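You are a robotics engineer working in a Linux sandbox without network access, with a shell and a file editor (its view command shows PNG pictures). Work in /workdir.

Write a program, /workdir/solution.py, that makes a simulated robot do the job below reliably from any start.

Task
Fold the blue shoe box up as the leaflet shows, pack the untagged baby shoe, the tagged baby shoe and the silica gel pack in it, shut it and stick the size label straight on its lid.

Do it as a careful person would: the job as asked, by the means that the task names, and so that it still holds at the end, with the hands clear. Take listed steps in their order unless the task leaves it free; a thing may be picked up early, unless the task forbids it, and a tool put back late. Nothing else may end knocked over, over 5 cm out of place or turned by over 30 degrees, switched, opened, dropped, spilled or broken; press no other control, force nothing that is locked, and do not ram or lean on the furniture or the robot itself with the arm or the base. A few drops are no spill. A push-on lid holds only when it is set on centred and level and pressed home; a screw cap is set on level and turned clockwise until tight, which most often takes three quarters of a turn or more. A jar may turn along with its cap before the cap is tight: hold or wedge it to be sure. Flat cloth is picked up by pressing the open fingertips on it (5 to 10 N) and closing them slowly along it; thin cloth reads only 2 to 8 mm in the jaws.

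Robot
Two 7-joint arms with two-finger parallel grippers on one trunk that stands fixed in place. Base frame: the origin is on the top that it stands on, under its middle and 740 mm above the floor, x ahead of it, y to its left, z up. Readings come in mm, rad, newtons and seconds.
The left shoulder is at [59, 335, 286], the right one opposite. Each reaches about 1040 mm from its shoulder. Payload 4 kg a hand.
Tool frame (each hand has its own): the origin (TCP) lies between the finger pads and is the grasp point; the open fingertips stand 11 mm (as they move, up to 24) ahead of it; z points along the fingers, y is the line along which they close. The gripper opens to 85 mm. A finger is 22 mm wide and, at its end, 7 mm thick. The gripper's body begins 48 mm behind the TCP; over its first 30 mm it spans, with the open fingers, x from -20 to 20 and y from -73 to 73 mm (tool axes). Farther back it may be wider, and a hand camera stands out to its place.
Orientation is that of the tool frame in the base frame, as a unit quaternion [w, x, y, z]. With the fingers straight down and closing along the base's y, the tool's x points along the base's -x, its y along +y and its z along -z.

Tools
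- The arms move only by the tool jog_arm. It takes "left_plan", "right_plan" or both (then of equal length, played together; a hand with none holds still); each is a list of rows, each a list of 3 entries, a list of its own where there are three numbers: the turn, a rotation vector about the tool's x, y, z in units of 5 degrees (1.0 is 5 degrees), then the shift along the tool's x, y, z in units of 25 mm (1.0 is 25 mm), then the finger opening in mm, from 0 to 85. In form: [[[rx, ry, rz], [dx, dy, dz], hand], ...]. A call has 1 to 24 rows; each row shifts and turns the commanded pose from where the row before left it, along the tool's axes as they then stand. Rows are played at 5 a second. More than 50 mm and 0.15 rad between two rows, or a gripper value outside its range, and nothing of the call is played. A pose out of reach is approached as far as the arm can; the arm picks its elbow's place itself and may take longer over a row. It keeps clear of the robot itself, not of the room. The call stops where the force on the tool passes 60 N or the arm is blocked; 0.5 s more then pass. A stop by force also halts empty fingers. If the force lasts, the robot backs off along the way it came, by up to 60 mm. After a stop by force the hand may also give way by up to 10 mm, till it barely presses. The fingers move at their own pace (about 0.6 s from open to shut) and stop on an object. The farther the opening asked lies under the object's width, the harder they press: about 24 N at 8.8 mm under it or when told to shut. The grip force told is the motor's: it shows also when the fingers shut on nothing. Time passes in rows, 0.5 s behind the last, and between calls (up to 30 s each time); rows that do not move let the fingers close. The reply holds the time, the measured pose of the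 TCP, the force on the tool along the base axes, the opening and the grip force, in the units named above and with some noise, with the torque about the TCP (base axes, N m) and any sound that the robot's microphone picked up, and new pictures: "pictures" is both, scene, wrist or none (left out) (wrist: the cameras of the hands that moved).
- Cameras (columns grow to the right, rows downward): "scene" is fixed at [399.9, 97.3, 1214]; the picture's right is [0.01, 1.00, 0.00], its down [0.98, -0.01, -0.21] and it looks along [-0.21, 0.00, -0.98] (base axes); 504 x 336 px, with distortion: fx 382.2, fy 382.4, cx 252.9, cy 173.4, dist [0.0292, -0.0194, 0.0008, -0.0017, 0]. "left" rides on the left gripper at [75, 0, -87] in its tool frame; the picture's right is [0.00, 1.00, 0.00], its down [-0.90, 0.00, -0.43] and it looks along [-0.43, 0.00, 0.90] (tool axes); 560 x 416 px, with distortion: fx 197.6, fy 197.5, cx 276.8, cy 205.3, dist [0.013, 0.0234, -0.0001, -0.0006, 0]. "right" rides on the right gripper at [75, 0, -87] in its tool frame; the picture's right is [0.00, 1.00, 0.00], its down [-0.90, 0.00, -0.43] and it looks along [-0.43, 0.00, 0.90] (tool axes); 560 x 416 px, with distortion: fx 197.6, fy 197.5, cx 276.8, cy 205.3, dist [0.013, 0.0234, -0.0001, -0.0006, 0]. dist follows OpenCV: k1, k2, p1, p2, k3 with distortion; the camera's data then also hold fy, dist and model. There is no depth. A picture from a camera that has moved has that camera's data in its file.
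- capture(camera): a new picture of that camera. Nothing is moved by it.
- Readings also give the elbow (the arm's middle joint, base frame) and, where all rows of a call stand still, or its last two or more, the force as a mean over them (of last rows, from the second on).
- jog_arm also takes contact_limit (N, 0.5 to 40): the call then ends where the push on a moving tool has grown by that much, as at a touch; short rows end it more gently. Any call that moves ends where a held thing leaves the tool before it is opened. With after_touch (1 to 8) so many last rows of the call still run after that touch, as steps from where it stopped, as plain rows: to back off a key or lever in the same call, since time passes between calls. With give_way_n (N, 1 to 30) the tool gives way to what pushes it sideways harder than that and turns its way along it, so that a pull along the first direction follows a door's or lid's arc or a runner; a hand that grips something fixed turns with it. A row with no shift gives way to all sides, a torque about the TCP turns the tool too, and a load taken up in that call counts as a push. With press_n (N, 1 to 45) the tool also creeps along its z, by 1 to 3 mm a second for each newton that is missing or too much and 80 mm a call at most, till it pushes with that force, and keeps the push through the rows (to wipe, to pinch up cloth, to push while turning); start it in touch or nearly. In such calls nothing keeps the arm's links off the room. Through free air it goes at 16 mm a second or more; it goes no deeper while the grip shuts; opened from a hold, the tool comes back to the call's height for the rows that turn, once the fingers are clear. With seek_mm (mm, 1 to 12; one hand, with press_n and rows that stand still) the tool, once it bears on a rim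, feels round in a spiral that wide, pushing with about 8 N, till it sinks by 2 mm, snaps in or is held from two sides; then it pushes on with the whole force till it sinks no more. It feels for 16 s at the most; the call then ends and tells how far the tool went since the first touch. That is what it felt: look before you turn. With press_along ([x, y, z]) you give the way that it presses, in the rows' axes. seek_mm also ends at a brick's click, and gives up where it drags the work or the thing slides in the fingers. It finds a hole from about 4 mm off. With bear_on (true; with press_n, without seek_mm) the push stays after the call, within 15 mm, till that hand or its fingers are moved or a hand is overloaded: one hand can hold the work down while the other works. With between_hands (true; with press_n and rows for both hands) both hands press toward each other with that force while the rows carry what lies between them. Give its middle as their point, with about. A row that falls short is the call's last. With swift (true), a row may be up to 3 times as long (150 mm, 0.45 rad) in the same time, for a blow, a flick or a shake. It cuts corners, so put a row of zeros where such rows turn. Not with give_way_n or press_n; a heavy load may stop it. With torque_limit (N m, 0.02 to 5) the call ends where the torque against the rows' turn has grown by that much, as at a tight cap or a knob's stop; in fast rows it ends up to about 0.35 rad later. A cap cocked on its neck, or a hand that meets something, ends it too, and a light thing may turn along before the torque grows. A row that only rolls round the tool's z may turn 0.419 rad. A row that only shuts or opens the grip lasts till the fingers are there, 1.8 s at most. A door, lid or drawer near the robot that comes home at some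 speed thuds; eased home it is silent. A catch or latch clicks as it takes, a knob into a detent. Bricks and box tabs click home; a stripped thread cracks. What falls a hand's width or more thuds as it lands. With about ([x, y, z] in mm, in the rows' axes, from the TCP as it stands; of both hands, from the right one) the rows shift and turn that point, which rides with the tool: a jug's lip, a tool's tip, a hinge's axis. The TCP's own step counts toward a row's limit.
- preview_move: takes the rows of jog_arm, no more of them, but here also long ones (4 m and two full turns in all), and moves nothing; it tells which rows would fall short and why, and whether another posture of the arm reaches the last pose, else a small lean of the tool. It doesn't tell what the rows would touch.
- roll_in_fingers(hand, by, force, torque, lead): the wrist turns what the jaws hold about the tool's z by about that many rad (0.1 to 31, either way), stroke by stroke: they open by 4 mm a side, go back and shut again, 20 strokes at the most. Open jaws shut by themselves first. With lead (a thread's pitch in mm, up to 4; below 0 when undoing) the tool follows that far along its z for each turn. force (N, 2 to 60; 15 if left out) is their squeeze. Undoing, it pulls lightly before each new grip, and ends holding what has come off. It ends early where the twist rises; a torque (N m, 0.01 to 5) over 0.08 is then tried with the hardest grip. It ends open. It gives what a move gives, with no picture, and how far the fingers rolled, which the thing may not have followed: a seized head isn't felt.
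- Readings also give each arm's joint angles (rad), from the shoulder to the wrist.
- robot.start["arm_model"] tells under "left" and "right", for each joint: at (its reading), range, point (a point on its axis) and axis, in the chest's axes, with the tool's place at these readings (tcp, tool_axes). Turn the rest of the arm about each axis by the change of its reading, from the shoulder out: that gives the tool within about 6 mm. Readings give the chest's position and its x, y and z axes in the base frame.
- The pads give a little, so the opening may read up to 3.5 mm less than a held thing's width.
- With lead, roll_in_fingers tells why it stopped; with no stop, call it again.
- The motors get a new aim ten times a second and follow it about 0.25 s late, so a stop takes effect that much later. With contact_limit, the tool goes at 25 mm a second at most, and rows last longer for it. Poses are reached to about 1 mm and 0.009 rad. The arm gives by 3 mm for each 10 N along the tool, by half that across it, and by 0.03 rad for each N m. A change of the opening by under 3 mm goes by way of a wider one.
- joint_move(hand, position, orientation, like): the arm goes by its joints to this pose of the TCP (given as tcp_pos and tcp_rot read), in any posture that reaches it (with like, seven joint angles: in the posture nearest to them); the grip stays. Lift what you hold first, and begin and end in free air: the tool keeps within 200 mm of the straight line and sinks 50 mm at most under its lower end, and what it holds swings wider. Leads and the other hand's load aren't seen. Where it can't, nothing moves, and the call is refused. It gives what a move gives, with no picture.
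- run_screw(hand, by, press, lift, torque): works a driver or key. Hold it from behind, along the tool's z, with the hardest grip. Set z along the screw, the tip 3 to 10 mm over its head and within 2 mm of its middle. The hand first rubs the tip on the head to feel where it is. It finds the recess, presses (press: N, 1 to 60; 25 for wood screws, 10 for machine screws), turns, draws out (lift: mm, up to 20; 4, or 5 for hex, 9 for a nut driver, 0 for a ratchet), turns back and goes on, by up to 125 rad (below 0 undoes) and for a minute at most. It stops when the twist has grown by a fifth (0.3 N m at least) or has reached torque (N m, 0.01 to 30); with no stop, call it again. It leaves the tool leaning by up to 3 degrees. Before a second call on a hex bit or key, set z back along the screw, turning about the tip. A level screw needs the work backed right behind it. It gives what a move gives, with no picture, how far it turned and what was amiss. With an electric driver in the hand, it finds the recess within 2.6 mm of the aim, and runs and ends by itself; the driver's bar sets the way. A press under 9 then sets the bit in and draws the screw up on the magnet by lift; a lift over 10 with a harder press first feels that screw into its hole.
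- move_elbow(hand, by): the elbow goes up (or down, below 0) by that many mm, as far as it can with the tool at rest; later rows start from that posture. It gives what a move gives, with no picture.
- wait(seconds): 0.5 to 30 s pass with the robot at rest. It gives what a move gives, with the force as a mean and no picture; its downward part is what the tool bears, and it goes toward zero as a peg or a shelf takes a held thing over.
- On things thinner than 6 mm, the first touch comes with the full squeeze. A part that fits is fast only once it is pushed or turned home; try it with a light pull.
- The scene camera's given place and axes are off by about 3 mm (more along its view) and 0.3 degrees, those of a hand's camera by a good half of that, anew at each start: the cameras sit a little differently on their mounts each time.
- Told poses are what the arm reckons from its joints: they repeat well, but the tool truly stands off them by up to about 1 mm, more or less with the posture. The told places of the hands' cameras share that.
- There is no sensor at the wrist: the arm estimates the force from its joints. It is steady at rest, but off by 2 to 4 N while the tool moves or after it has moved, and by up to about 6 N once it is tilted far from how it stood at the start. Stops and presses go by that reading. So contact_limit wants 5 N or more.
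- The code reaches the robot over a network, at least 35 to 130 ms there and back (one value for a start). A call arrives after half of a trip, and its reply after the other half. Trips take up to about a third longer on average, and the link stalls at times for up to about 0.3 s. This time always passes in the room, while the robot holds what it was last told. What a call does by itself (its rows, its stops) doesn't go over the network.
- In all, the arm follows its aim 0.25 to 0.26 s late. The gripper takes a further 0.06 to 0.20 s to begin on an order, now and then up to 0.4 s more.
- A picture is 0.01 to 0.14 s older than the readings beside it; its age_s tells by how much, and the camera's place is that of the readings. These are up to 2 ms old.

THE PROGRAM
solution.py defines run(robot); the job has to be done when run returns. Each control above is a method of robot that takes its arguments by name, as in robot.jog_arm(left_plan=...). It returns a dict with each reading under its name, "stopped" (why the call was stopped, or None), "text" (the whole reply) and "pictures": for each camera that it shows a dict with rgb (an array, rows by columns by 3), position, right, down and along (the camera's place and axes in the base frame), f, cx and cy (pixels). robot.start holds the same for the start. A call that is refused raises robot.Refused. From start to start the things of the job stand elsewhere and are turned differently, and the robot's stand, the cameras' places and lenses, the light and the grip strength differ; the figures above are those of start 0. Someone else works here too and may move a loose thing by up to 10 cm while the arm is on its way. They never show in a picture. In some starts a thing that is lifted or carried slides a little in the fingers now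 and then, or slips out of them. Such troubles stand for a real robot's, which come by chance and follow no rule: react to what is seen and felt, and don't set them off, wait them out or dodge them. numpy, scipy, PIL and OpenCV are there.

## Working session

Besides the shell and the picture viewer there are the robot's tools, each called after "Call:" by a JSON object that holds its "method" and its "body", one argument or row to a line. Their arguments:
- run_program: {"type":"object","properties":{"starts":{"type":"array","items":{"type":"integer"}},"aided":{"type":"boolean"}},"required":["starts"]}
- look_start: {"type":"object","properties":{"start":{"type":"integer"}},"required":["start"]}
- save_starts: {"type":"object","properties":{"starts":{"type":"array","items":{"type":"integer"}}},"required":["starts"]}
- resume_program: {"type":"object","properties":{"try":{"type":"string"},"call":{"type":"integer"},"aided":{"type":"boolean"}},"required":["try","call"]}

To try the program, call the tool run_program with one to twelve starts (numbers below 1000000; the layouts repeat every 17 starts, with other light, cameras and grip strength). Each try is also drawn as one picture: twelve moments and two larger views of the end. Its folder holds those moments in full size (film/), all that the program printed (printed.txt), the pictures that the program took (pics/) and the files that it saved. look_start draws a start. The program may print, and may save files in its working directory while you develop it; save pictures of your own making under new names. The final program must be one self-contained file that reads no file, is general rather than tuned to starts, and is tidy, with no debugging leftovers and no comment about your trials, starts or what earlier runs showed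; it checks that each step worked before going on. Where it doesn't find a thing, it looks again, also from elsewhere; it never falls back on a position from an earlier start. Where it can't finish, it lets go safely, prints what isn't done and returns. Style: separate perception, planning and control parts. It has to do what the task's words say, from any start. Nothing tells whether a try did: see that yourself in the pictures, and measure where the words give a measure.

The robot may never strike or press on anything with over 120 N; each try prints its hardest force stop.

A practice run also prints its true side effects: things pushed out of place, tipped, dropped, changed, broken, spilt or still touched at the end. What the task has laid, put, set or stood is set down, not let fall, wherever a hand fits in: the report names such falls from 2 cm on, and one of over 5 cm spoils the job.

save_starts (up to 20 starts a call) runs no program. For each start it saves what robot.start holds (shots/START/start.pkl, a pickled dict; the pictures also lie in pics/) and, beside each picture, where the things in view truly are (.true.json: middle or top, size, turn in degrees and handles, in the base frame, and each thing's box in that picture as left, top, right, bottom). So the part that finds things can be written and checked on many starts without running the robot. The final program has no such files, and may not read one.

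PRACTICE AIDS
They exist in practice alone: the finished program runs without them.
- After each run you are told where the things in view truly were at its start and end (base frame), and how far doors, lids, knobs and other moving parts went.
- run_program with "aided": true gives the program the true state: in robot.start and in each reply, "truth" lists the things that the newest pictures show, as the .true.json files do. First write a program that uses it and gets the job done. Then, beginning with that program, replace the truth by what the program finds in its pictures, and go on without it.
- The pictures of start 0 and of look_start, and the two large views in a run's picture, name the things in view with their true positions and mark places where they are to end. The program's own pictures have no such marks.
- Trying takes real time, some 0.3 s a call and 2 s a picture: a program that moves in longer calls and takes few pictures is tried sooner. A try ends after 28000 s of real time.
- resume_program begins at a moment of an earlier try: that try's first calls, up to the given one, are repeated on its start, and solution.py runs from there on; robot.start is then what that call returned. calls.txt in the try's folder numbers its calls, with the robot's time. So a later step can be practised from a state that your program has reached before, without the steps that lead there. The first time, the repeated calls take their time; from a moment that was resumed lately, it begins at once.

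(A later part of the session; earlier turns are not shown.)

Call:
{"method": "run_program", "body": {
  "starts": [18,22,23,25,27,28,29,30,31,37,43,49],
  "aided": true
}}

```text
start 18: the program ran to its end; ended at 231 s after 130 calls; force stops 0; side effects: none; picture: runs/062_start18/film.png
truly, at the start (base frame, mm): blue shoe box middle [480.0, -92.0, 2.0], turned 144.0 degrees; untagged baby shoe middle [803.0, -417.0, 31.0], turned -26.0 degrees; blue shoe box inside top [478.0, -95.0, 3.0], turned 144.0 degrees; tagged baby shoe middle [653.0, -372.0, 31.0], turned 136.0 degrees; silica gel pack middle [444.0, -440.0, 13.0], turned -110.0 degrees; size label middle [184.0, -48.0, 75.0], turned 110.0 degrees; blue shoe box right front ear middle [432.0, 71.0, 2.0], turned to -0.0 degrees (shut 90.0, open 0.0); blue shoe box front wall middle [542.0, -8.0, 2.0], turned to 0.0 degrees (shut 90.0, open 0.0); blue shoe box right outer wall middle [362.0, -6.0, 2.0], turned to -0.0 degrees (shut 90.0, open 0.0); blue shoe box right wall top middle [329.0, 18.0, 2.0], turned to 0.0 degrees (shut 90.0, open 0.0); blue shoe box right inner wall middle [297.0, 42.0, 2.0], turned to 0.0 degrees (shut 90.0, open 0.0); leaflet middle [233.0, -605.0, 133.0], turned 145.0 degrees; blue shoe box right back ear middle [311.0, -95.0, 2.0], turned to 0.0 degrees (shut 90.0, open 0.0); blue shoe box back wall middle [419.0, -176.0, 2.0], turned to -0.0 degrees (shut 90.0, open 0.0); blue shoe box left front ear middle [650.0, -89.0, 2.0], turned to -0.0 degrees (shut 90.0, open 0.0); baby shoe tag middle [635.0, -391.0, 52.0], turned to 0.0 degrees (shut -10.0, open 30.0)
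truly, at the end (base frame, mm): blue shoe box middle [399.0, -201.0, 2.0], turned 112.0 degrees; untagged baby shoe middle [803.0, -417.0, 31.0], turned -26.0 degrees; blue shoe box inside top [395.0, -202.0, 3.0], turned 112.0 degrees; tagged baby shoe middle [641.0, -677.0, 31.0], turned -163.0 degrees; silica gel pack middle [413.0, -457.0, 13.0], turned -88.0 degrees; size label middle [184.0, -48.0, 75.0], turned 110.0 degrees; blue shoe box back wall middle [303.0, -241.0, 2.0], turned to 0.0 degrees (shut 90.0, open 0.0); blue shoe box right outer wall middle [343.0, -66.0, 2.0], turned to 0.0 degrees (shut 90.0, open 0.0); blue shoe box front wall middle [495.0, -161.0, 2.0], turned to 0.1 degrees (shut 90.0, open 0.0); blue shoe box right back ear middle [252.0, -115.0, 2.0], turned to 0.0 degrees (shut 90.0, open 0.0); blue shoe box left front ear middle [545.0, -287.0, 2.0], turned to 0.0 degrees (shut 90.0, open 0.0); blue shoe box right front ear middle [442.0, -37.0, 2.0], turned to 0.0 degrees (shut 90.0, open 0.0); blue shoe box right wall top middle [328.0, -28.0, 2.0], turned to 0.2 degrees (shut 90.0, open 0.0); blue shoe box left outer wall middle [454.0, -336.0, 2.0], turned to 0.0 degrees (shut 90.0, open 0.0); blue shoe box right inner wall middle [312.0, 9.0, 2.0], turned to -0.0 degrees (shut 90.0, open 0.0); blue shoe box left back ear middle [355.0, -365.0, 2.0], turned to 0.0 degrees (shut 90.0, open 0.0)
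truly, parts that move: blue shoe box right front ear turns from 90 (shut) to 0 (open) degrees: -0 at the start, -0 to -0 on the way, 0 at the end; blue shoe box front wall turns from 90 (shut) to 0 (open) degrees: 0 at the start, 0 to 0.6 on the way, 0.1 at the end; blue shoe box right outer wall turns from 90 (shut) to 0 (open) degrees: -0 at the start, -0 to 0.3 on the way, 0 at the end; blue shoe box right wall top turns from 90 (shut) to 0 (open) degrees: 0 at the start, 0 to 0.4 on the way, 0.2 at the end; blue shoe box right inner wall turns from 90 (shut) to 0 (open) degrees: 0 at the start, 0 to 0 on the way, -0 at the end; blue shoe box right back ear turns from 90 (shut) to 0 (open) degrees: 0 at the start, 0 to 0 on the way, 0 at the end; blue shoe box back wall turns from 90 (shut) to 0 (open) degrees: -0 at the start, -0 to -0 on the way, 0 at the end; blue shoe box left front ear turns from 90 (shut) to 0 (open) degrees: -0 at the start, -0 to -0 on the way, 0 at the end
stopped in 2 fold up the front and back walls Trouble('the edge of a panel could not be lifted')

start 22: the program ran to its end; ended at 731 s after 342 calls; force stops 0; side effects: none; picture: runs/062_start22/film.png
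truly, at the start (base frame, mm): blue shoe box middle [312.0, 265.0, 2.0], turned 101.0 degrees; untagged baby shoe middle [97.0, -198.0, 31.0], turned 58.0 degrees; blue shoe box inside top [309.0, 264.0, 3.0], turned 101.0 degrees; tagged baby shoe middle [204.0, -29.0, 31.0], turned 141.0 degrees; silica gel pack middle [101.0, -33.0, 13.0], turned -21.0 degrees; size label middle [108.0, 531.0, 75.0], turned 83.0 degrees; blue shoe box right front ear middle [388.0, 416.0, 2.0], turned to -0.0 degrees (shut 90.0, open 0.0); blue shoe box left inner wall middle [355.0, 41.0, 2.0], turned to 0.0 degrees (shut 90.0, open 0.0); blue shoe box right wall top middle [278.0, 448.0, 2.0], turned to 0.0 degrees (shut 90.0, open 0.0); blue shoe box right outer wall middle [285.0, 408.0, 2.0], turned to -0.0 degrees (shut 90.0, open 0.0); blue shoe box right inner wall middle [270.0, 488.0, 2.0], turned to 0.0 degrees (shut 90.0, open 0.0); blue shoe box front wall middle [414.0, 284.0, 2.0], turned to 0.0 degrees (shut 90.0, open 0.0); shoe strap middle [200.0, -35.0, 46.0], turned to -0.0 degrees (shut 0.0, open 110.0); blue shoe box left wall top middle [347.0, 81.0, 2.0], turned to 0.0 degrees (shut 90.0, open 0.0); baby shoe tag middle [188.0, -50.0, 52.0], turned to 0.0 degrees (shut -10.0, open 30.0); blue shoe box left outer wall middle [340.0, 121.0, 2.0], turned to -0.0 degrees (shut 90.0, open 0.0)
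truly, at the end (base frame, mm): size label middle [328.0, 262.0, 76.0], turned 51.0 degrees; blue shoe box right wall top middle [379.0, 332.0, 77.0], turned to 87.0 degrees (shut 90.0, open 0.0); blue shoe box right back ear middle [349.0, 355.0, 39.0], turned to 89.6 degrees (shut 90.0, open 0.0); blue shoe box right lid wing middle [370.0, 329.0, 46.0], turned to 88.3 degrees (shut 90.0, open 0.0); blue shoe box right outer wall middle [381.0, 334.0, 39.0], turned to 89.7 degrees (shut 90.0, open 0.0); blue shoe box right inner wall middle [377.0, 329.0, 40.0], turned to 93.4 degrees (shut 90.0, open 0.0); label feeder middle [75.0, 536.0, 38.0], turned 83.0 degrees; blue shoe box lid middle [309.0, 253.0, 74.0], turned to 94.7 degrees (shut 90.0, open 0.0); blue shoe box back wall middle [260.0, 292.0, 39.0], turned to 87.3 degrees (shut 90.0, open 0.0)
truly, parts that move: blue shoe box right front ear turns from 90 (shut) to 0 (open) degrees: -0 at the start, -25 to 97.2 on the way, 89.6 at the end; blue shoe box left inner wall turns from 90 (shut) to 0 (open) degrees: 0 at the start, 0 to 127.6 on the way, 93.7 at the end; blue shoe box right wall top turns from 90 (shut) to 0 (open) degrees: 0 at the start, -0.8 to 93.5 on the way, 87 at the end; blue shoe box right outer wall turns from 90 (shut) to 0 (open) degrees: -0 at the start, -0 to 90.4 on the way, 89.7 at the end; blue shoe box right inner wall turns from 90 (shut) to 0 (open) degrees: 0 at the start, -0.1 to 125.8 on the way, 93.4 at the end; blue shoe box front wall turns from 90 (shut) to 0 (open) degrees: 0 at the start, 0 to 145.7 on the way, 89 at the end; shoe strap turns from 0 (shut) to 110 (open) degrees: -0 at the start, -0 to -0 on the way, -0 at the end; blue shoe box left wall top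 turns from 90 (shut) to 0 (open) degrees: 0 at the start, -1.4 to 90.3 on the way, 86.7 at the end
end

start 23: the program ran to its end; ended at 728 s after 355 calls; force stops 0; side effects: none; picture: runs/062_start23/film.png
truly, at the start (base frame, mm): blue shoe box middle [338.0, 244.0, 2.0], turned 74.0 degrees; untagged baby shoe middle [55.0, -139.0, 31.0], turned 65.0 degrees; blue shoe box inside top [334.0, 245.0, 3.0], turned 74.0 degrees; tagged baby shoe middle [313.0, -176.0, 31.0], turned -44.0 degrees; silica gel pack middle [102.0, 23.0, 13.0], turned 57.0 degrees; size label middle [286.0, 624.0, 75.0], turned 101.0 degrees; blue shoe box left front ear middle [400.0, 86.0, 2.0], turned to -0.0 degrees (shut 90.0, open 0.0); blue shoe box left wall top middle [287.0, 64.0, 2.0], turned to 0.0 degrees (shut 90.0, open 0.0); blue shoe box left outer wall middle [298.0, 103.0, 2.0], turned to -0.0 degrees (shut 90.0, open 0.0); blue shoe box left inner wall middle [277.0, 25.0, 2.0], turned to 0.0 degrees (shut 90.0, open 0.0); baby shoe tag middle [331.0, -157.0, 52.0], turned to 0.0 degrees (shut -10.0, open 30.0); blue shoe box front wall middle [438.0, 216.0, 2.0], turned to 0.0 degrees (shut 90.0, open 0.0); blue shoe box left back ear middle [202.0, 141.0, 2.0], turned to 0.0 degrees (shut 90.0, open 0.0); shoe strap middle [318.0, -171.0, 46.0], turned to -0.0 degrees (shut 0.0, open 110.0); blue shoe box right inner wall middle [399.0, 463.0, 2.0], turned to 0.0 degrees (shut 90.0, open 0.0); blue shoe box right wall top middle [388.0, 424.0, 2.0], turned to 0.0 degrees (shut 90.0, open 0.0)
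truly, at the end (base frame, mm): size label middle [329.0, 265.0, 75.0], turned 51.0 degrees; label feeder middle [252.0, 617.0, 38.0], turned 102.0 degrees; blue shoe box right wall top middle [380.0, 333.0, 77.0], turned to 82.2 degrees (shut 90.0, open 0.0); blue shoe box right lid wing middle [369.0, 333.0, 46.0], turned to 88.6 degrees (shut 90.0, open 0.0); blue shoe box right outer wall middle [382.0, 336.0, 39.0], turned to 89.7 degrees (shut 90.0, open 0.0); blue shoe box right inner wall middle [378.0, 331.0, 40.0], turned to 97.8 degrees (shut 90.0, open 0.0); blue shoe box lid middle [307.0, 257.0, 74.0], turned to 97.0 degrees (shut 90.0, open 0.0); blue shoe box back wall middle [260.0, 296.0, 39.0], turned to 85.0 degrees (shut 90.0, open 0.0)
truly, parts that move: blue shoe box left front ear turns from 90 (shut) to 0 (open) degrees: -0 at the start, -45.6 to 100 on the way, 89.6 at the end; blue shoe box left wall top turns from 90 (shut) to 0 (open) degrees: 0 at the start, -1.4 to 88.3 on the way, 84.2 at the end; blue shoe box left outer wall turns from 90 (shut) to 0 (open) degrees: -0 at the start, -0.5 to 90.4 on the way, 89.7 at the end; blue shoe box left inner wall turns from 90 (shut) to 0 (open) degrees: 0 at the start, -0.1 to 129.9 on the way, 95.9 at the end; baby shoe tag turns from -10 (shut) to 30 (open) degrees: 0 at the start, -4.2 to 0 on the way, -4.2 at the end; blue shoe box front wall turns from 90 (shut) to 0 (open) degrees: 0 at the start, 0 to 144.4 on the way, 89.2 at the end; blue shoe box left back ear turns from 90 (shut) to 0 (open) degrees: 0 at the start, 0 to 90.8 on the way, 89.6 at the end; shoe strap turns from 0 (shut) to 110 (open) degrees: -0 at the start, -0 to -0 on the way, -0 at the end
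end

start 25: the program ran to its end; ended at 707 s after 346 calls; force stops 0; side effects: none; picture: runs/062_start25/film.png
truly, at the start (base frame, mm): blue shoe box middle [247.0, 144.0, 2.0], turned 99.0 degrees; untagged baby shoe middle [296.0, -234.0, 31.0], turned -168.0 degrees; blue shoe box inside top [243.0, 144.0, 3.0], turned 99.0 degrees; tagged baby shoe middle [36.0, -191.0, 31.0], turned 136.0 degrees; silica gel pack middle [160.0, -324.0, 13.0], turned -162.0 degrees; size label middle [335.0, 554.0, 75.0], turned 126.0 degrees; blue shoe box left front ear middle [370.0, 28.0, 2.0], turned to -0.0 degrees (shut 90.0, open 0.0); blue shoe box left inner wall middle [284.0, -80.0, 2.0], turned to 0.0 degrees (shut 90.0, open 0.0); blue shoe box left wall top middle [277.0, -40.0, 2.0], turned to 0.0 degrees (shut 90.0, open 0.0); shoe strap middle [298.0, -241.0, 46.0], turned to -0.0 degrees (shut 0.0, open 110.0); blue shoe box right front ear middle [326.0, 295.0, 2.0], turned to -0.0 degrees (shut 90.0, open 0.0); blue shoe box left outer wall middle [271.0, 0.0, 2.0], turned to -0.0 degrees (shut 90.0, open 0.0); blue shoe box front wall middle [349.0, 161.0, 2.0], turned to 0.0 degrees (shut 90.0, open 0.0); blue shoe box right outer wall middle [223.0, 288.0, 2.0], turned to -0.0 degrees (shut 90.0, open 0.0); blue shoe box right wall top middle [216.0, 329.0, 2.0], turned to 0.0 degrees (shut 90.0, open 0.0); blue shoe box left back ear middle [167.0, -6.0, 2.0], turned to 0.0 degrees (shut 90.0, open 0.0)
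truly, at the end (base frame, mm): size label middle [312.0, 148.0, 75.0], turned 81.0 degrees; label feeder middle [306.0, 533.0, 38.0], turned 126.0 degrees; blue shoe box right wall top middle [319.0, 230.0, 77.0], turned to 81.8 degrees (shut 90.0, open 0.0); blue shoe box right outer wall middle [320.0, 233.0, 39.0], turned to 89.7 degrees (shut 90.0, open 0.0); blue shoe box right lid wing middle [311.0, 224.0, 46.0], turned to 89.2 degrees (shut 90.0, open 0.0); blue shoe box right inner wall middle [319.0, 226.0, 41.0], turned to 97.6 degrees (shut 90.0, open 0.0)
truly, parts that move: blue shoe box left front ear turns from 90 (shut) to 0 (open) degrees: -0 at the start, -44.6 to 97.4 on the way, 89.6 at the end; blue shoe box left inner wall turns from 90 (shut) to 0 (open) degrees: 0 at the start, 0 to 126.7 on the way, 96 at the end; blue shoe box left wall top turns from 90 (shut) to 0 (open) degrees: 0 at the start, -1.5 to 87.2 on the way, 83.8 at the end; shoe strap turns from 0 (shut) to 110 (open) degrees: -0 at the start, -0 to -0 on the way, -0 at the end; blue shoe box right front ear turns from 90 (shut) to 0 (open) degrees: -0 at the start, -26.5 to 95.6 on the way, 89.6 at the end; blue shoe box left outer wall turns from 90 (shut) to 0 (open) degrees: -0 at the start, -1.7 to 90.4 on the way, 89.7 at the end; blue shoe box front wall turns from 90 (shut) to 0 (open) degrees: 0 at the start, 0 to 146.2 on the way, 89.5 at the end; blue shoe box right outer wall turns from 90 (shut) to 0 (open) degrees: -0 at the start, -0 to 90.3 on the way, 89.7 at the end
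end

start 27: the program ran to its end; ended at 831 s after 394 calls; force stops 0; side effects: tagged baby shoe was let fall 4 cm into its place; picture: runs/062_start27/film.png
truly, at the start (base frame, mm): blue shoe box middle [258.0, -279.0, 2.0], turned 71.0 degrees; untagged baby shoe middle [18.0, -518.0, 31.0], turned 124.0 degrees; blue shoe box inside top [254.0, -277.0, 3.0], turned 71.0 degrees; tagged baby shoe middle [225.0, -663.0, 31.0], turned 25.0 degrees; silica gel pack middle [392.0, -486.0, 13.0], turned 136.0 degrees; size label middle [167.0, 49.0, 75.0], turned 102.0 degrees; baby shoe tag middle [214.0, -639.0, 52.0], turned to 0.0 degrees (shut -10.0, open 30.0); shoe strap middle [222.0, -657.0, 46.0], turned to -0.0 degrees (shut 0.0, open 110.0); blue shoe box right front ear middle [400.0, -185.0, 2.0], turned to -0.0 degrees (shut 90.0, open 0.0); blue shoe box right inner wall middle [333.0, -64.0, 2.0], turned to 0.0 degrees (shut 90.0, open 0.0); blue shoe box left front ear middle [310.0, -440.0, 2.0], turned to -0.0 degrees (shut 90.0, open 0.0); blue shoe box right wall top middle [320.0, -102.0, 2.0], turned to 0.0 degrees (shut 90.0, open 0.0); blue shoe box right outer wall middle [307.0, -141.0, 2.0], turned to -0.0 degrees (shut 90.0, open 0.0); blue shoe box left inner wall middle [183.0, -493.0, 2.0], turned to 0.0 degrees (shut 90.0, open 0.0); blue shoe box left wall top middle [196.0, -455.0, 2.0], turned to 0.0 degrees (shut 90.0, open 0.0); blue shoe box left outer wall middle [210.0, -416.0, 2.0], turned to -0.0 degrees (shut 90.0, open 0.0)
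truly, at the end (base frame, mm): blue shoe box middle [296.0, -124.0, 2.0], turned 100.0 degrees; untagged baby shoe middle [262.0, -107.0, 34.0], turned -171.0 degrees; blue shoe box inside top [292.0, -125.0, 3.0], turned 100.0 degrees; tagged baby shoe middle [316.0, -93.0, 34.0], turned -168.0 degrees; silica gel pack middle [392.0, -486.0, 13.0], turned 136.0 degrees; size label middle [160.0, 81.0, 75.0], turned 103.0 degrees; blue shoe box tuck flap middle [206.0, -140.0, 239.0], turned to 0.0 degrees (shut 90.0, open 0.0); blue shoe box lid middle [216.0, -138.0, 141.0], turned to -0.4 degrees (shut 90.0, open 0.0); blue shoe box right lid wing middle [194.0, -15.0, 141.0], turned to 0.0 degrees (shut 90.0, open 0.0); blue shoe box right wall top middle [277.0, -21.0, 77.0], turned to 85.7 degrees (shut 90.0, open 0.0); baby shoe tag middle [322.0, -118.0, 55.0], turned to -0.0 degrees (shut -10.0, open 30.0); blue shoe box left lid wing middle [238.0, -262.0, 141.0], turned to 0.1 degrees (shut 90.0, open 0.0); shoe strap middle [317.0, -100.0, 49.0], turned to -0.0 degrees (shut 0.0, open 110.0); shoe strap middle [264.0, -114.0, 49.0], turned to -0.0 degrees (shut 0.0, open 110.0); blue shoe box left wall top middle [314.0, -228.0, 77.0], turned to 85.6 degrees (shut 90.0, open 0.0); blue shoe box front wall middle [362.0, -113.0, 39.0], turned to 89.1 degrees (shut 90.0, open 0.0)
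truly, parts that move: baby shoe tag turns from -10 (shut) to 30 (open) degrees: 0 at the start, 0 to 0 on the way, -0 at the end; shoe strap turns from 0 (shut) to 110 (open) degrees: -0 at the start, -0 to -0 on the way, -0 at the end; blue shoe box right front ear turns from 90 (shut) to 0 (open) degrees: -0 at the start, -44.2 to 96.2 on the way, 89.6 at the end; blue shoe box right inner wall turns from 90 (shut) to 0 (open) degrees: 0 at the start, 0 to 128.3 on the way, 93.8 at the end; blue shoe box left front ear turns from 90 (shut) to 0 (open) degrees: -0 at the start, -26.6 to 100.3 on the way, 89.6 at the end; blue shoe box right wall top turns from 90 (shut) to 0 (open) degrees: 0 at the start, -1 to 88.1 on the way, 85.7 at the end; blue shoe box right outer wall turns from 90 (shut) to 0 (open) degrees: -0 at the start, -0.9 to 90.4 on the way, 89.6 at the end; blue shoe box left inner wall turns from 90 (shut) to 0 (open) degrees: 0 at the start, 0 to 130.6 on the way, 93.8 at the end
stopped in 7 pack the tagged shoe Trouble('the tagged shoe was not found')

start 28: the program ran to its end; ended at 123 s after 45 calls; force stops 0; side effects: none; picture: runs/062_start28/film.png
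truly, at the start (base frame, mm): blue shoe box middle [263.0, -201.0, 2.0], turned 63.0 degrees; untagged baby shoe middle [236.0, -665.0, 31.0], turned -163.0 degrees; blue shoe box inside top [260.0, -199.0, 3.0], turned 63.0 degrees; tagged baby shoe middle [0.0, -484.0, 31.0], turned 23.0 degrees; silica gel pack middle [215.0, -531.0, 13.0], turned 6.0 degrees; size label middle [215.0, 152.0, 75.0], turned 64.0 degrees; blue shoe box right front ear middle [416.0, -126.0, 2.0], turned to -0.0 degrees (shut 90.0, open 0.0); blue shoe box right inner wall middle [365.0, 2.0, 2.0], turned to 0.0 degrees (shut 90.0, open 0.0); blue shoe box right wall top middle [347.0, -34.0, 2.0], turned to 0.0 degrees (shut 90.0, open 0.0); blue shoe box right outer wall middle [329.0, -70.0, 2.0], turned to -0.0 degrees (shut 90.0, open 0.0); shoe strap middle [239.0, -672.0, 46.0], turned to -0.0 degrees (shut 0.0, open 110.0); blue shoe box left front ear middle [294.0, -368.0, 2.0], turned to -0.0 degrees (shut 90.0, open 0.0); blue shoe box front wall middle [356.0, -247.0, 2.0], turned to 0.0 degrees (shut 90.0, open 0.0); blue shoe box right back ear middle [232.0, -34.0, 2.0], turned to 0.0 degrees (shut 90.0, open 0.0)
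truly, at the end (base frame, mm): blue shoe box middle [441.0, -133.0, 1.0], turned 101.0 degrees; untagged baby shoe middle [236.0, -665.0, 31.0], turned -163.0 degrees; blue shoe box inside top [437.0, -134.0, 3.0], turned 101.0 degrees; tagged baby shoe middle [0.0, -484.0, 31.0], turned 23.0 degrees; silica gel pack middle [215.0, -531.0, 13.0], turned 6.0 degrees; size label middle [215.0, 152.0, 75.0], turned 64.0 degrees; blue shoe box lid middle [239.0, -173.0, 2.0], turned to 0.1 degrees (shut 90.0, open 0.0); blue shoe box left lid wing middle [263.0, -296.0, 2.0], turned to 0.2 degrees (shut 90.0, open 0.0); blue shoe box tuck flap middle [142.0, -192.0, 2.0], turned to 0.2 degrees (shut 90.0, open 0.0); blue shoe box back wall middle [339.0, -153.0, 2.0], turned to -0.4 degrees (shut 90.0, open 0.0); blue shoe box left back ear middle [367.0, -285.0, 2.0], turned to 0.1 degrees (shut 90.0, open 0.0); blue shoe box right lid wing middle [214.0, -50.0, 2.0], turned to 0.3 degrees (shut 90.0, open 0.0); blue shoe box right back ear middle [314.0, -20.0, 2.0], turned to 0.1 degrees (shut 90.0, open 0.0); blue shoe box right outer wall middle [413.0, 10.0, 1.0], turned to 0.0 degrees (shut 90.0, open 0.0); blue shoe box left outer wall middle [470.0, -276.0, 1.0], turned to -0.3 degrees (shut 90.0, open 0.0); blue shoe box right wall top middle [405.0, 50.0, 2.0], turned to 0.4 degrees (shut 90.0, open 0.0)
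truly, parts that move: blue shoe box right front ear turns from 90 (shut) to 0 (open) degrees: -0 at the start, -0 to 0.1 on the way, 0.1 at the end; blue shoe box right inner wall turns from 90 (shut) to 0 (open) degrees: 0 at the start, 0 to 0 on the way, -0 at the end; blue shoe box right wall top turns from 90 (shut) to 0 (open) degrees: 0 at the start, 0 to 0.5 on the way, 0.4 at the end; blue shoe box right outer wall turns from 90 (shut) to 0 (open) degrees: -0 at the start, -0 to -0 on the way, 0 at the end; shoe strap turns from 0 (shut) to 110 (open) degrees: -0 at the start, -0 to -0 on the way, -0 at the end; blue shoe box left front ear turns from 90 (shut) to 0 (open) degrees: -0 at the start, -0 to -0 on the way, 0 at the end; blue shoe box front wall turns from 90 (shut) to 0 (open) degrees: 0 at the start, 0 to 0 on the way, 0 at the end; blue shoe box right back ear turns from 90 (shut) to 0 (open) degrees: 0 at the start, 0 to 0.1 on the way, 0.1 at the end
stopped in 1 put the blank in reach OutOfReach('a pose was out of reach of the left hand')

start 29: the program ran to its end; ended at 720 s after 339 calls; force stops 0; side effects: none; picture: runs/062_start29/film.png
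truly, at the start (base frame, mm): blue shoe box middle [308.0, 91.0, 2.0], turned 86.0 degrees; untagged baby shoe middle [233.0, -392.0, 31.0], turned -144.0 degrees; blue shoe box inside top [304.0, 91.0, 3.0], turned 86.0 degrees; tagged baby shoe middle [299.0, -250.0, 31.0], turned 113.0 degrees; silica gel pack middle [119.0, -112.0, 13.0], turned 140.0 degrees; size label middle [302.0, 424.0, 75.0], turned 99.0 degrees; shoe strap middle [293.0, -253.0, 46.0], turned to -0.0 degrees (shut 0.0, open 110.0); baby shoe tag middle [275.0, -260.0, 52.0], turned to -0.0 degrees (shut -10.0, open 30.0); blue shoe box front wall middle [412.0, 83.0, 2.0], turned to 0.0 degrees (shut 90.0, open 0.0); blue shoe box right front ear middle [421.0, 218.0, 2.0], turned to -0.0 degrees (shut 90.0, open 0.0); blue shoe box right outer wall middle [320.0, 237.0, 2.0], turned to 0.0 degrees (shut 90.0, open 0.0); blue shoe box left inner wall middle [291.0, -135.0, 2.0], turned to 0.0 degrees (shut 90.0, open 0.0); blue shoe box right wall top middle [323.0, 277.0, 2.0], turned to -0.0 degrees (shut 90.0, open 0.0); blue shoe box left wall top middle [294.0, -95.0, 2.0], turned to 0.0 degrees (shut 90.0, open 0.0); blue shoe box left front ear middle [400.0, -52.0, 2.0], turned to 0.0 degrees (shut 90.0, open 0.0); blue shoe box right inner wall middle [326.0, 317.0, 2.0], turned to -0.0 degrees (shut 90.0, open 0.0)
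truly, at the end (base frame, mm): blue shoe box middle [291.0, 123.0, 2.0], turned 80.0 degrees; size label middle [299.0, 141.0, 76.0], turned 80.0 degrees; label feeder middle [267.0, 419.0, 38.0], turned 98.0 degrees; blue shoe box right wall top middle [309.0, 226.0, 77.0], turned to 83.7 degrees (shut 90.0, open 0.0); blue shoe box right outer wall middle [309.0, 229.0, 39.0], turned to 89.7 degrees (shut 90.0, open 0.0); blue shoe box right lid wing middle [303.0, 219.0, 46.0], turned to 89.0 degrees (shut 90.0, open 0.0); blue shoe box right inner wall middle [308.0, 223.0, 40.0], turned to 95.9 degrees (shut 90.0, open 0.0)
truly, parts that move: shoe strap turns from 0 (shut) to 110 (open) degrees: -0 at the start, -0 to -0 on the way, -0 at the end; baby shoe tag turns from -10 (shut) to 30 (open) degrees: -0 at the start, -0 to -0 on the way, 0 at the end; blue shoe box front wall turns from 90 (shut) to 0 (open) degrees: 0 at the start, 0 to 145 on the way, 89.2 at the end; blue shoe box right front ear turns from 90 (shut) to 0 (open) degrees: -0 at the start, -23.3 to 94.2 on the way, 89.6 at the end; blue shoe box right outer wall turns from 90 (shut) to 0 (open) degrees: 0 at the start, 0 to 90.4 on the way, 89.7 at the end; blue shoe box left inner wall turns from 90 (shut) to 0 (open) degrees: 0 at the start, 0 to 126.6 on the way, 93.6 at the end; blue shoe box right wall top turns from 90 (shut) to 0 (open) degrees: -0 at the start, -1.3 to 90.8 on the way, 83.7 at the end; blue shoe box left wall top turns from 90 (shut) to 0 (open) degrees: 0 at the start, 0 to 89 on the way, 85.9 at the end
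end

start 30: the program ran to its end; ended at 672 s after 349 calls; force stops 0; side effects: box label is still touched; picture: runs/062_start30/film.png
truly, at the start (base frame, mm): blue shoe box middle [293.0, -202.0, 2.0], turned 106.0 degrees; untagged baby shoe middle [151.0, -710.0, 31.0], turned -5.0 degrees; blue shoe box inside top [289.0, -203.0, 3.0], turned 106.0 degrees; tagged baby shoe middle [346.0, -654.0, 31.0], turned -1.0 degrees; silica gel pack middle [161.0, -519.0, 13.0], turned 80.0 degrees; size label middle [193.0, 122.0, 75.0], turned 87.0 degrees; shoe strap middle [151.0, -703.0, 46.0], turned to -0.0 degrees (shut 0.0, open 110.0); blue shoe box right front ear middle [354.0, -44.0, 2.0], turned to -0.0 degrees (shut 90.0, open 0.0); blue shoe box front wall middle [393.0, -173.0, 2.0], turned to 0.0 degrees (shut 90.0, open 0.0); baby shoe tag middle [346.0, -628.0, 52.0], turned to 0.0 degrees (shut -10.0, open 30.0); shoe strap middle [346.0, -647.0, 46.0], turned to -0.0 degrees (shut 0.0, open 110.0); blue shoe box left front ear middle [429.0, -304.0, 2.0], turned to -0.0 degrees (shut 90.0, open 0.0); blue shoe box right outer wall middle [252.0, -62.0, 2.0], turned to -0.0 degrees (shut 90.0, open 0.0); blue shoe box left lid wing middle [129.0, -380.0, 2.0], turned to 0.0 degrees (shut 90.0, open 0.0); blue shoe box right wall top middle [241.0, -23.0, 2.0], turned to 0.0 degrees (shut 90.0, open 0.0)
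truly, at the end (base frame, mm): blue shoe box middle [296.0, -124.0, 2.0], turned 99.0 degrees; size label middle [367.0, -94.0, 224.0], turned 99.0 degrees; blue shoe box lid middle [292.0, -124.0, 75.0], turned to 93.4 degrees (shut 90.0, open 0.0); blue shoe box right wall top middle [279.0, -20.0, 77.0], turned to 83.7 degrees (shut 90.0, open 0.0); blue shoe box front wall middle [362.0, -113.0, 39.0], turned to 89.4 degrees (shut 90.0, open 0.0); blue shoe box tuck flap middle [357.0, -114.0, 39.0], turned to 86.0 degrees (shut 90.0, open 0.0); blue shoe box left wall top middle [313.0, -228.0, 77.0], turned to 85.3 degrees (shut 90.0, open 0.0); blue shoe box right lid wing middle [276.0, -28.0, 46.0], turned to 89.1 degrees (shut 90.0, open 0.0); blue shoe box right front ear middle [315.0, -14.0, 38.0], turned to 89.6 degrees (shut 90.0, open 0.0); blue shoe box right inner wall middle [280.0, -24.0, 40.0], turned to 95.8 degrees (shut 90.0, open 0.0); blue shoe box right outer wall middle [278.0, -17.0, 39.0], turned to 89.7 degrees (shut 90.0, open 0.0); blue shoe box left inner wall middle [312.0, -224.0, 40.0], turned to 95.0 degrees (shut 90.0, open 0.0); blue shoe box back wall middle [229.0, -135.0, 39.0], turned to 88.2 degrees (shut 90.0, open 0.0); blue shoe box left outer wall middle [313.0, -231.0, 39.0], turned to 89.7 degrees (shut 90.0, open 0.0); label feeder middle [156.0, 125.0, 38.0], turned 87.0 degrees
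truly, parts that move: shoe strap turns from 0 (shut) to 110 (open) degrees: -0 at the start, -0 to -0 on the way, -0 at the end; blue shoe box right front ear turns from 90 (shut) to 0 (open) degrees: -0 at the start, -45.9 to 96.1 on the way, 89.6 at the end; blue shoe box front wall turns from 90 (shut) to 0 (open) degrees: 0 at the start, 0 to 145.8 on the way, 89.4 at the end; baby shoe tag turns from -10 (shut) to 30 (open) degrees: 0 at the start, 0 to 0.1 on the way, 0.1 at the end; shoe strap turns from 0 (shut) to 110 (open) degrees: -0 at the start, -0 to -0 on the way, -0 at the end; blue shoe box left front ear turns from 90 (shut) to 0 (open) degrees: -0 at the start, -25.3 to 96.5 on the way, 89.6 at the end; blue shoe box right outer wall turns from 90 (shut) to 0 (open) degrees: -0 at the start, -0.9 to 90.4 on the way, 89.7 at the end; blue shoe box left lid wing turns from 90 (shut) to 0 (open) degrees: 0 at the start, 0 to 92.8 on the way, 88.3 at the end
stopped in 10 stick the label on OutOfReach('a pose was out of reach of the right hand')

start 31: the program ran to its end; ended at 289 s after 120 calls; force stops 1, the hardest at 60 N; side effects: none; picture: runs/062_start31/film.png
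truly, at the start (base frame, mm): blue shoe box middle [238.0, 221.0, 2.0], turned -119.0 degrees; untagged baby shoe middle [86.0, 656.0, 31.0], turned 72.0 degrees; blue shoe box inside top [242.0, 219.0, 3.0], turned -119.0 degrees; tagged baby shoe middle [166.0, 528.0, 31.0], turned -116.0 degrees; silica gel pack middle [33.0, 569.0, 13.0], turned -177.0 degrees; size label middle [206.0, -90.0, 75.0], turned -126.0 degrees; leaflet middle [638.0, 436.0, 133.0], turned -77.0 degrees; blue shoe box left inner wall middle [347.0, 420.0, 2.0], turned to 0.0 degrees (shut 90.0, open 0.0); blue shoe box left wall top middle [328.0, 385.0, 2.0], turned to 0.0 degrees (shut 90.0, open 0.0); blue shoe box right lid wing middle [360.0, 12.0, 2.0], turned to 0.0 degrees (shut 90.0, open 0.0); blue shoe box lid middle [420.0, 122.0, 2.0], turned to -0.0 degrees (shut 90.0, open 0.0); blue shoe box right back ear middle [264.0, 53.0, 2.0], turned to 0.0 degrees (shut 90.0, open 0.0); blue shoe box left outer wall middle [308.0, 349.0, 2.0], turned to -0.0 degrees (shut 90.0, open 0.0); blue shoe box back wall middle [330.0, 171.0, 2.0], turned to -0.0 degrees (shut 90.0, open 0.0); blue shoe box tuck flap middle [506.0, 75.0, 2.0], turned to -0.0 degrees (shut 90.0, open 0.0); blue shoe box left back ear middle [393.0, 290.0, 2.0], turned to 0.0 degrees (shut 90.0, open 0.0)
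truly, at the end (base frame, mm): blue shoe box middle [238.0, 338.0, 2.0], turned -162.0 degrees; untagged baby shoe middle [86.0, 656.0, 31.0], turned 72.0 degrees; blue shoe box inside top [240.0, 334.0, 3.0], turned -162.0 degrees; tagged baby shoe middle [399.0, 761.0, 31.0], turned -116.0 degrees; silica gel pack middle [33.0, 569.0, 13.0], turned -177.0 degrees; size label middle [188.0, -116.0, 75.0], turned -125.0 degrees; blue shoe box left lid wing middle [422.0, 180.0, 2.0], turned to 1.3 degrees (shut 90.0, open 0.0); blue shoe box lid middle [302.0, 142.0, 2.0], turned to 0.0 degrees (shut 90.0, open 0.0); blue shoe box back wall middle [271.0, 239.0, 2.0], turned to -0.0 degrees (shut 90.0, open 0.0); blue shoe box left back ear middle [399.0, 282.0, 2.0], turned to 1.2 degrees (shut 90.0, open 0.0); blue shoe box tuck flap middle [333.0, 48.0, 2.0], turned to 0.4 degrees (shut 90.0, open 0.0); blue shoe box right back ear middle [142.0, 198.0, 2.0], turned to 0.8 degrees (shut 90.0, open 0.0); blue shoe box right lid wing middle [183.0, 102.0, 2.0], turned to 0.7 degrees (shut 90.0, open 0.0); blue shoe box right outer wall middle [100.0, 293.0, 2.0], turned to -0.0 degrees (shut 90.0, open 0.0); blue shoe box right wall top middle [61.0, 280.0, 2.0], turned to 0.0 degrees (shut 90.0, open 0.0); blue shoe box left outer wall middle [377.0, 383.0, 2.0], turned to 0.0 degrees (shut 90.0, open 0.0)
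truly, parts that move: blue shoe box left inner wall turns from 90 (shut) to 0 (open) degrees: 0 at the start, 0 to 0 on the way, 0 at the end; blue shoe box left wall top turns from 90 (shut) to 0 (open) degrees: 0 at the start, 0 to 0 on the way, 0 at the end; blue shoe box right lid wing turns from 90 (shut) to 0 (open) degrees: 0 at the start, 0 to 0.7 on the way, 0.7 at the end; blue shoe box lid turns from 90 (shut) to 0 (open) degrees: -0 at the start, -0 to 0.1 on the way, 0 at the end; blue shoe box right back ear turns from 90 (shut) to 0 (open) degrees: 0 at the start, 0 to 0.9 on the way, 0.8 at the end; blue shoe box left outer wall turns from 90 (shut) to 0 (open) degrees: -0 at the start, -0 to -0 on the way, 0 at the end; blue shoe box back wall turns from 90 (shut) to 0 (open) degrees: -0 at the start, -0.1 to -0 on the way, -0 at the end; blue shoe box tuck flap turns from 90 (shut) to 0 (open) degrees: -0 at the start, -0 to 0.4 on the way, 0.4 at the end
stopped in 1 put the blank in reach OutOfReach('a pose was out of reach of the left hand')

start 37: the program ran to its end; ended at 694 s after 323 calls; force stops 0; side effects: box label is still touched; picture: runs/062_start37/film.png
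truly, at the start (base frame, mm): blue shoe box middle [314.0, -191.0, 2.0], turned 107.0 degrees; untagged baby shoe middle [249.0, -605.0, 31.0], turned 30.0 degrees; blue shoe box inside top [310.0, -193.0, 3.0], turned 107.0 degrees; tagged baby shoe middle [0.0, -446.0, 31.0], turned -98.0 degrees; silica gel pack middle [86.0, -591.0, 13.0], turned -9.0 degrees; size label middle [185.0, 157.0, 75.0], turned 53.0 degrees; shoe strap middle [245.0, -599.0, 46.0], turned to -0.0 degrees (shut 0.0, open 110.0); blue shoe box right front ear middle [373.0, -32.0, 2.0], turned to -0.0 degrees (shut 90.0, open 0.0); blue shoe box front wall middle [413.0, -161.0, 2.0], turned to 0.0 degrees (shut 90.0, open 0.0); baby shoe tag middle [26.0, -449.0, 52.0], turned to 0.0 degrees (shut -10.0, open 30.0); shoe strap middle [7.0, -447.0, 46.0], turned to -0.0 degrees (shut 0.0, open 110.0); blue shoe box left front ear middle [452.0, -290.0, 2.0], turned to -0.0 degrees (shut 90.0, open 0.0); blue shoe box right outer wall middle [271.0, -52.0, 2.0], turned to -0.0 degrees (shut 90.0, open 0.0); blue shoe box right inner wall middle [248.0, 26.0, 2.0], turned to 0.0 degrees (shut 90.0, open 0.0); blue shoe box left lid wing middle [153.0, -372.0, 2.0], turned to 0.0 degrees (shut 90.0, open 0.0)
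truly, at the end (base frame, mm): blue shoe box middle [295.0, -122.0, 2.0], turned 99.0 degrees; size label middle [371.0, -92.0, 226.0], turned 99.0 degrees; blue shoe box lid middle [289.0, -123.0, 74.0], turned to 95.4 degrees (shut 90.0, open 0.0); blue shoe box right wall top middle [278.0, -18.0, 77.0], turned to 85.1 degrees (shut 90.0, open 0.0); blue shoe box front wall middle [362.0, -111.0, 39.0], turned to 88.8 degrees (shut 90.0, open 0.0); blue shoe box tuck flap middle [356.0, -112.0, 38.0], turned to 83.9 degrees (shut 90.0, open 0.0); blue shoe box left wall top middle [312.0, -226.0, 77.0], turned to 84.4 degrees (shut 90.0, open 0.0); blue shoe box right front ear middle [315.0, -12.0, 38.0], turned to 89.6 degrees (shut 90.0, open 0.0); blue shoe box right lid wing middle [273.0, -27.0, 46.0], turned to 88.9 degrees (shut 90.0, open 0.0); blue shoe box right inner wall middle [279.0, -22.0, 40.0], turned to 94.6 degrees (shut 90.0, open 0.0); blue shoe box right outer wall middle [278.0, -15.0, 39.0], turned to 89.6 degrees (shut 90.0, open 0.0); blue shoe box left inner wall middle [312.0, -223.0, 40.0], turned to 95.8 degrees (shut 90.0, open 0.0); blue shoe box back wall middle [228.0, -133.0, 39.0], turned to 86.6 degrees (shut 90.0, open 0.0); blue shoe box left outer wall middle [313.0, -229.0, 39.0], turned to 89.7 degrees (shut 90.0, open 0.0); label feeder middle [158.0, 178.0, 38.0], turned 53.0 degrees
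truly, parts that move: shoe strap turns from 0 (shut) to 110 (open) degrees: -0 at the start, -0 to -0 on the way, -0 at the end; blue shoe box right front ear turns from 90 (shut) to 0 (open) degrees: -0 at the start, -45.8 to 95.9 on the way, 89.6 at the end; blue shoe box front wall turns from 90 (shut) to 0 (open) degrees: 0 at the start, 0 to 144 on the way, 88.8 at the end; baby shoe tag turns from -10 (shut) to 30 (open) degrees: 0 at the start, 0 to 0 on the way, 0 at the end; shoe strap turns from 0 (shut) to 110 (open) degrees: -0 at the start, -0 to -0 on the way, -0 at the end; blue shoe box left front ear turns from 90 (shut) to 0 (open) degrees: -0 at the start, -20.3 to 96.5 on the way, 89.6 at the end; blue shoe box right outer wall turns from 90 (shut) to 0 (open) degrees: -0 at the start, -0.5 to 90.4 on the way, 89.6 at the end; blue shoe box right inner wall turns from 90 (shut) to 0 (open) degrees: 0 at the start, 0 to 128.3 on the way, 94.6 at the end
stopped in 10 stick the label on OutOfReach('a pose was out of reach of the right hand')

start 43: the program ran to its end; ended at 666 s after 320 calls; force stops 0; side effects: none; picture: runs/062_start43/film.png
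truly, at the start (base frame, mm): blue shoe box middle [326.0, -256.0, 2.0], turned 93.0 degrees; untagged baby shoe middle [289.0, -712.0, 31.0], turned -173.0 degrees; blue shoe box inside top [322.0, -256.0, 3.0], turned 93.0 degrees; tagged baby shoe middle [156.0, -555.0, 31.0], turned -108.0 degrees; silica gel pack middle [8.0, -506.0, 13.0], turned 41.0 degrees; size label middle [186.0, 102.0, 75.0], turned 57.0 degrees; blue shoe box right front ear middle [421.0, -115.0, 2.0], turned to -0.0 degrees (shut 90.0, open 0.0); shoe strap middle [290.0, -719.0, 46.0], turned to -0.0 degrees (shut 0.0, open 110.0); baby shoe tag middle [181.0, -563.0, 52.0], turned to 0.0 degrees (shut -10.0, open 30.0); shoe strap middle [163.0, -557.0, 46.0], turned to -0.0 degrees (shut 0.0, open 110.0); blue shoe box front wall middle [430.0, -250.0, 2.0], turned to 0.0 degrees (shut 90.0, open 0.0); blue shoe box right outer wall middle [318.0, -110.0, 2.0], turned to -0.0 degrees (shut 90.0, open 0.0); blue shoe box right wall top middle [315.0, -69.0, 2.0], turned to 0.0 degrees (shut 90.0, open 0.0); blue shoe box right inner wall middle [313.0, -29.0, 2.0], turned to 0.0 degrees (shut 90.0, open 0.0); masking tape middle [-270.0, -750.0, 13.0], turned 90.0 degrees; blue shoe box left front ear middle [437.0, -385.0, 2.0], turned to -0.0 degrees (shut 90.0, open 0.0)
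truly, at the end (base frame, mm): blue shoe box middle [296.0, -123.0, 2.0], turned 101.0 degrees; size label middle [296.0, -101.0, 76.0], turned 101.0 degrees; blue shoe box left wall top middle [316.0, -226.0, 77.0], turned to 79.4 degrees (shut 90.0, open 0.0); blue shoe box left outer wall middle [317.0, -229.0, 39.0], turned to 89.7 degrees (shut 90.0, open 0.0); blue shoe box left inner wall middle [316.0, -222.0, 41.0], turned to 100.0 degrees (shut 90.0, open 0.0)
truly, parts that move: blue shoe box right front ear turns from 90 (shut) to 0 (open) degrees: -0 at the start, -45.6 to 96.6 on the way, 89.6 at the end; shoe strap turns from 0 (shut) to 110 (open) degrees: -0 at the start, -0 to -0 on the way, -0 at the end; baby shoe tag turns from -10 (shut) to 30 (open) degrees: 0 at the start, 0 to 0 on the way, 0 at the end; shoe strap turns from 0 (shut) to 110 (open) degrees: -0 at the start, -0 to -0 on the way, -0 at the end; blue shoe box front wall turns from 90 (shut) to 0 (open) degrees: 0 at the start, 0 to 143.9 on the way, 89.5 at the end; blue shoe box right outer wall turns from 90 (shut) to 0 (open) degrees: -0 at the start, -0 to 90.3 on the way, 89.7 at the end; blue shoe box right wall top turns from 90 (shut) to 0 (open) degrees: 0 at the start, -1.6 to 87.5 on the way, 84.6 at the end; blue shoe box right inner wall turns from 90 (shut) to 0 (open) degrees: 0 at the start, -0.1 to 122.3 on the way, 95.5 at the end
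end

start 49: the program ran to its end; ended at 637 s after 297 calls; force stops 0; side effects: none; picture: runs/062_start49/film.png
truly, at the start (base frame, mm): blue shoe box middle [338.0, -176.0, 2.0], turned 88.0 degrees; untagged baby shoe middle [293.0, -594.0, 31.0], turned 19.0 degrees; blue shoe box inside top [334.0, -176.0, 3.0], turned 88.0 degrees; tagged baby shoe middle [67.0, -599.0, 31.0], turned 65.0 degrees; silica gel pack middle [204.0, -498.0, 13.0], turned -139.0 degrees; size label middle [139.0, 118.0, 75.0], turned 81.0 degrees; shoe strap middle [291.0, -588.0, 46.0], turned to -0.0 degrees (shut 0.0, open 110.0); blue shoe box left inner wall middle [328.0, -403.0, 2.0], turned to 0.0 degrees (shut 90.0, open 0.0); blue shoe box left wall top middle [330.0, -363.0, 2.0], turned to 0.0 degrees (shut 90.0, open 0.0); blue shoe box right front ear middle [446.0, -45.0, 2.0], turned to -0.0 degrees (shut 90.0, open 0.0); blue shoe box left front ear middle [435.0, -315.0, 2.0], turned to -0.0 degrees (shut 90.0, open 0.0); blue shoe box left outer wall middle [332.0, -322.0, 2.0], turned to -0.0 degrees (shut 90.0, open 0.0); blue shoe box front wall middle [442.0, -180.0, 2.0], turned to 0.0 degrees (shut 90.0, open 0.0); blue shoe box right outer wall middle [344.0, -30.0, 2.0], turned to -0.0 degrees (shut 90.0, open 0.0); blue shoe box right wall top middle [346.0, 11.0, 2.0], turned to 0.0 degrees (shut 90.0, open 0.0); blue shoe box left back ear middle [230.0, -307.0, 2.0], turned to 0.0 degrees (shut 90.0, open 0.0)
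truly, at the end (base frame, mm): blue shoe box middle [312.0, -247.0, 2.0], turned 128.0 degrees; size label middle [301.0, -229.0, 76.0], turned 128.0 degrees; blue shoe box left wall top middle [378.0, -330.0, 77.0], turned to 82.8 degrees (shut 90.0, open 0.0); blue shoe box left lid wing middle [369.0, -328.0, 46.0], turned to 88.5 degrees (shut 90.0, open 0.0); blue shoe box left outer wall middle [380.0, -332.0, 39.0], turned to 89.7 degrees (shut 90.0, open 0.0); blue shoe box left inner wall middle [376.0, -327.0, 40.0], turned to 97.3 degrees (shut 90.0, open 0.0); blue shoe box lid middle [308.0, -251.0, 74.0], turned to 94.9 degrees (shut 90.0, open 0.0); blue shoe box back wall middle [259.0, -290.0, 39.0], turned to 87.1 degrees (shut 90.0, open 0.0)
truly, parts that move: shoe strap turns from 0 (shut) to 110 (open) degrees: -0 at the start, -0 to -0 on the way, -0 at the end; blue shoe box left inner wall turns from 90 (shut) to 0 (open) degrees: 0 at the start, 0 to 126.8 on the way, 97.3 at the end; blue shoe box left wall top turns from 90 (shut) to 0 (open) degrees: 0 at the start, -1.2 to 89.2 on the way, 82.8 at the end; blue shoe box right front ear turns from 90 (shut) to 0 (open) degrees: -0 at the start, -45.8 to 97.5 on the way, 89.6 at the end; blue shoe box left front ear turns from 90 (shut) to 0 (open) degrees: -0 at the start, -14.8 to 96.8 on the way, 89.6 at the end; blue shoe box left outer wall turns from 90 (shut) to 0 (open) degrees: -0 at the start, -0 to 90.3 on the way, 89.7 at the end; blue shoe box front wall turns from 90 (shut) to 0 (open) degrees: 0 at the start, 0 to 142.2 on the way, 89 at the end; blue shoe box right outer wall turns from 90 (shut) to 0 (open) degrees: -0 at the start, -0 to 90.4 on the way, 89.7 at the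 end
end
```

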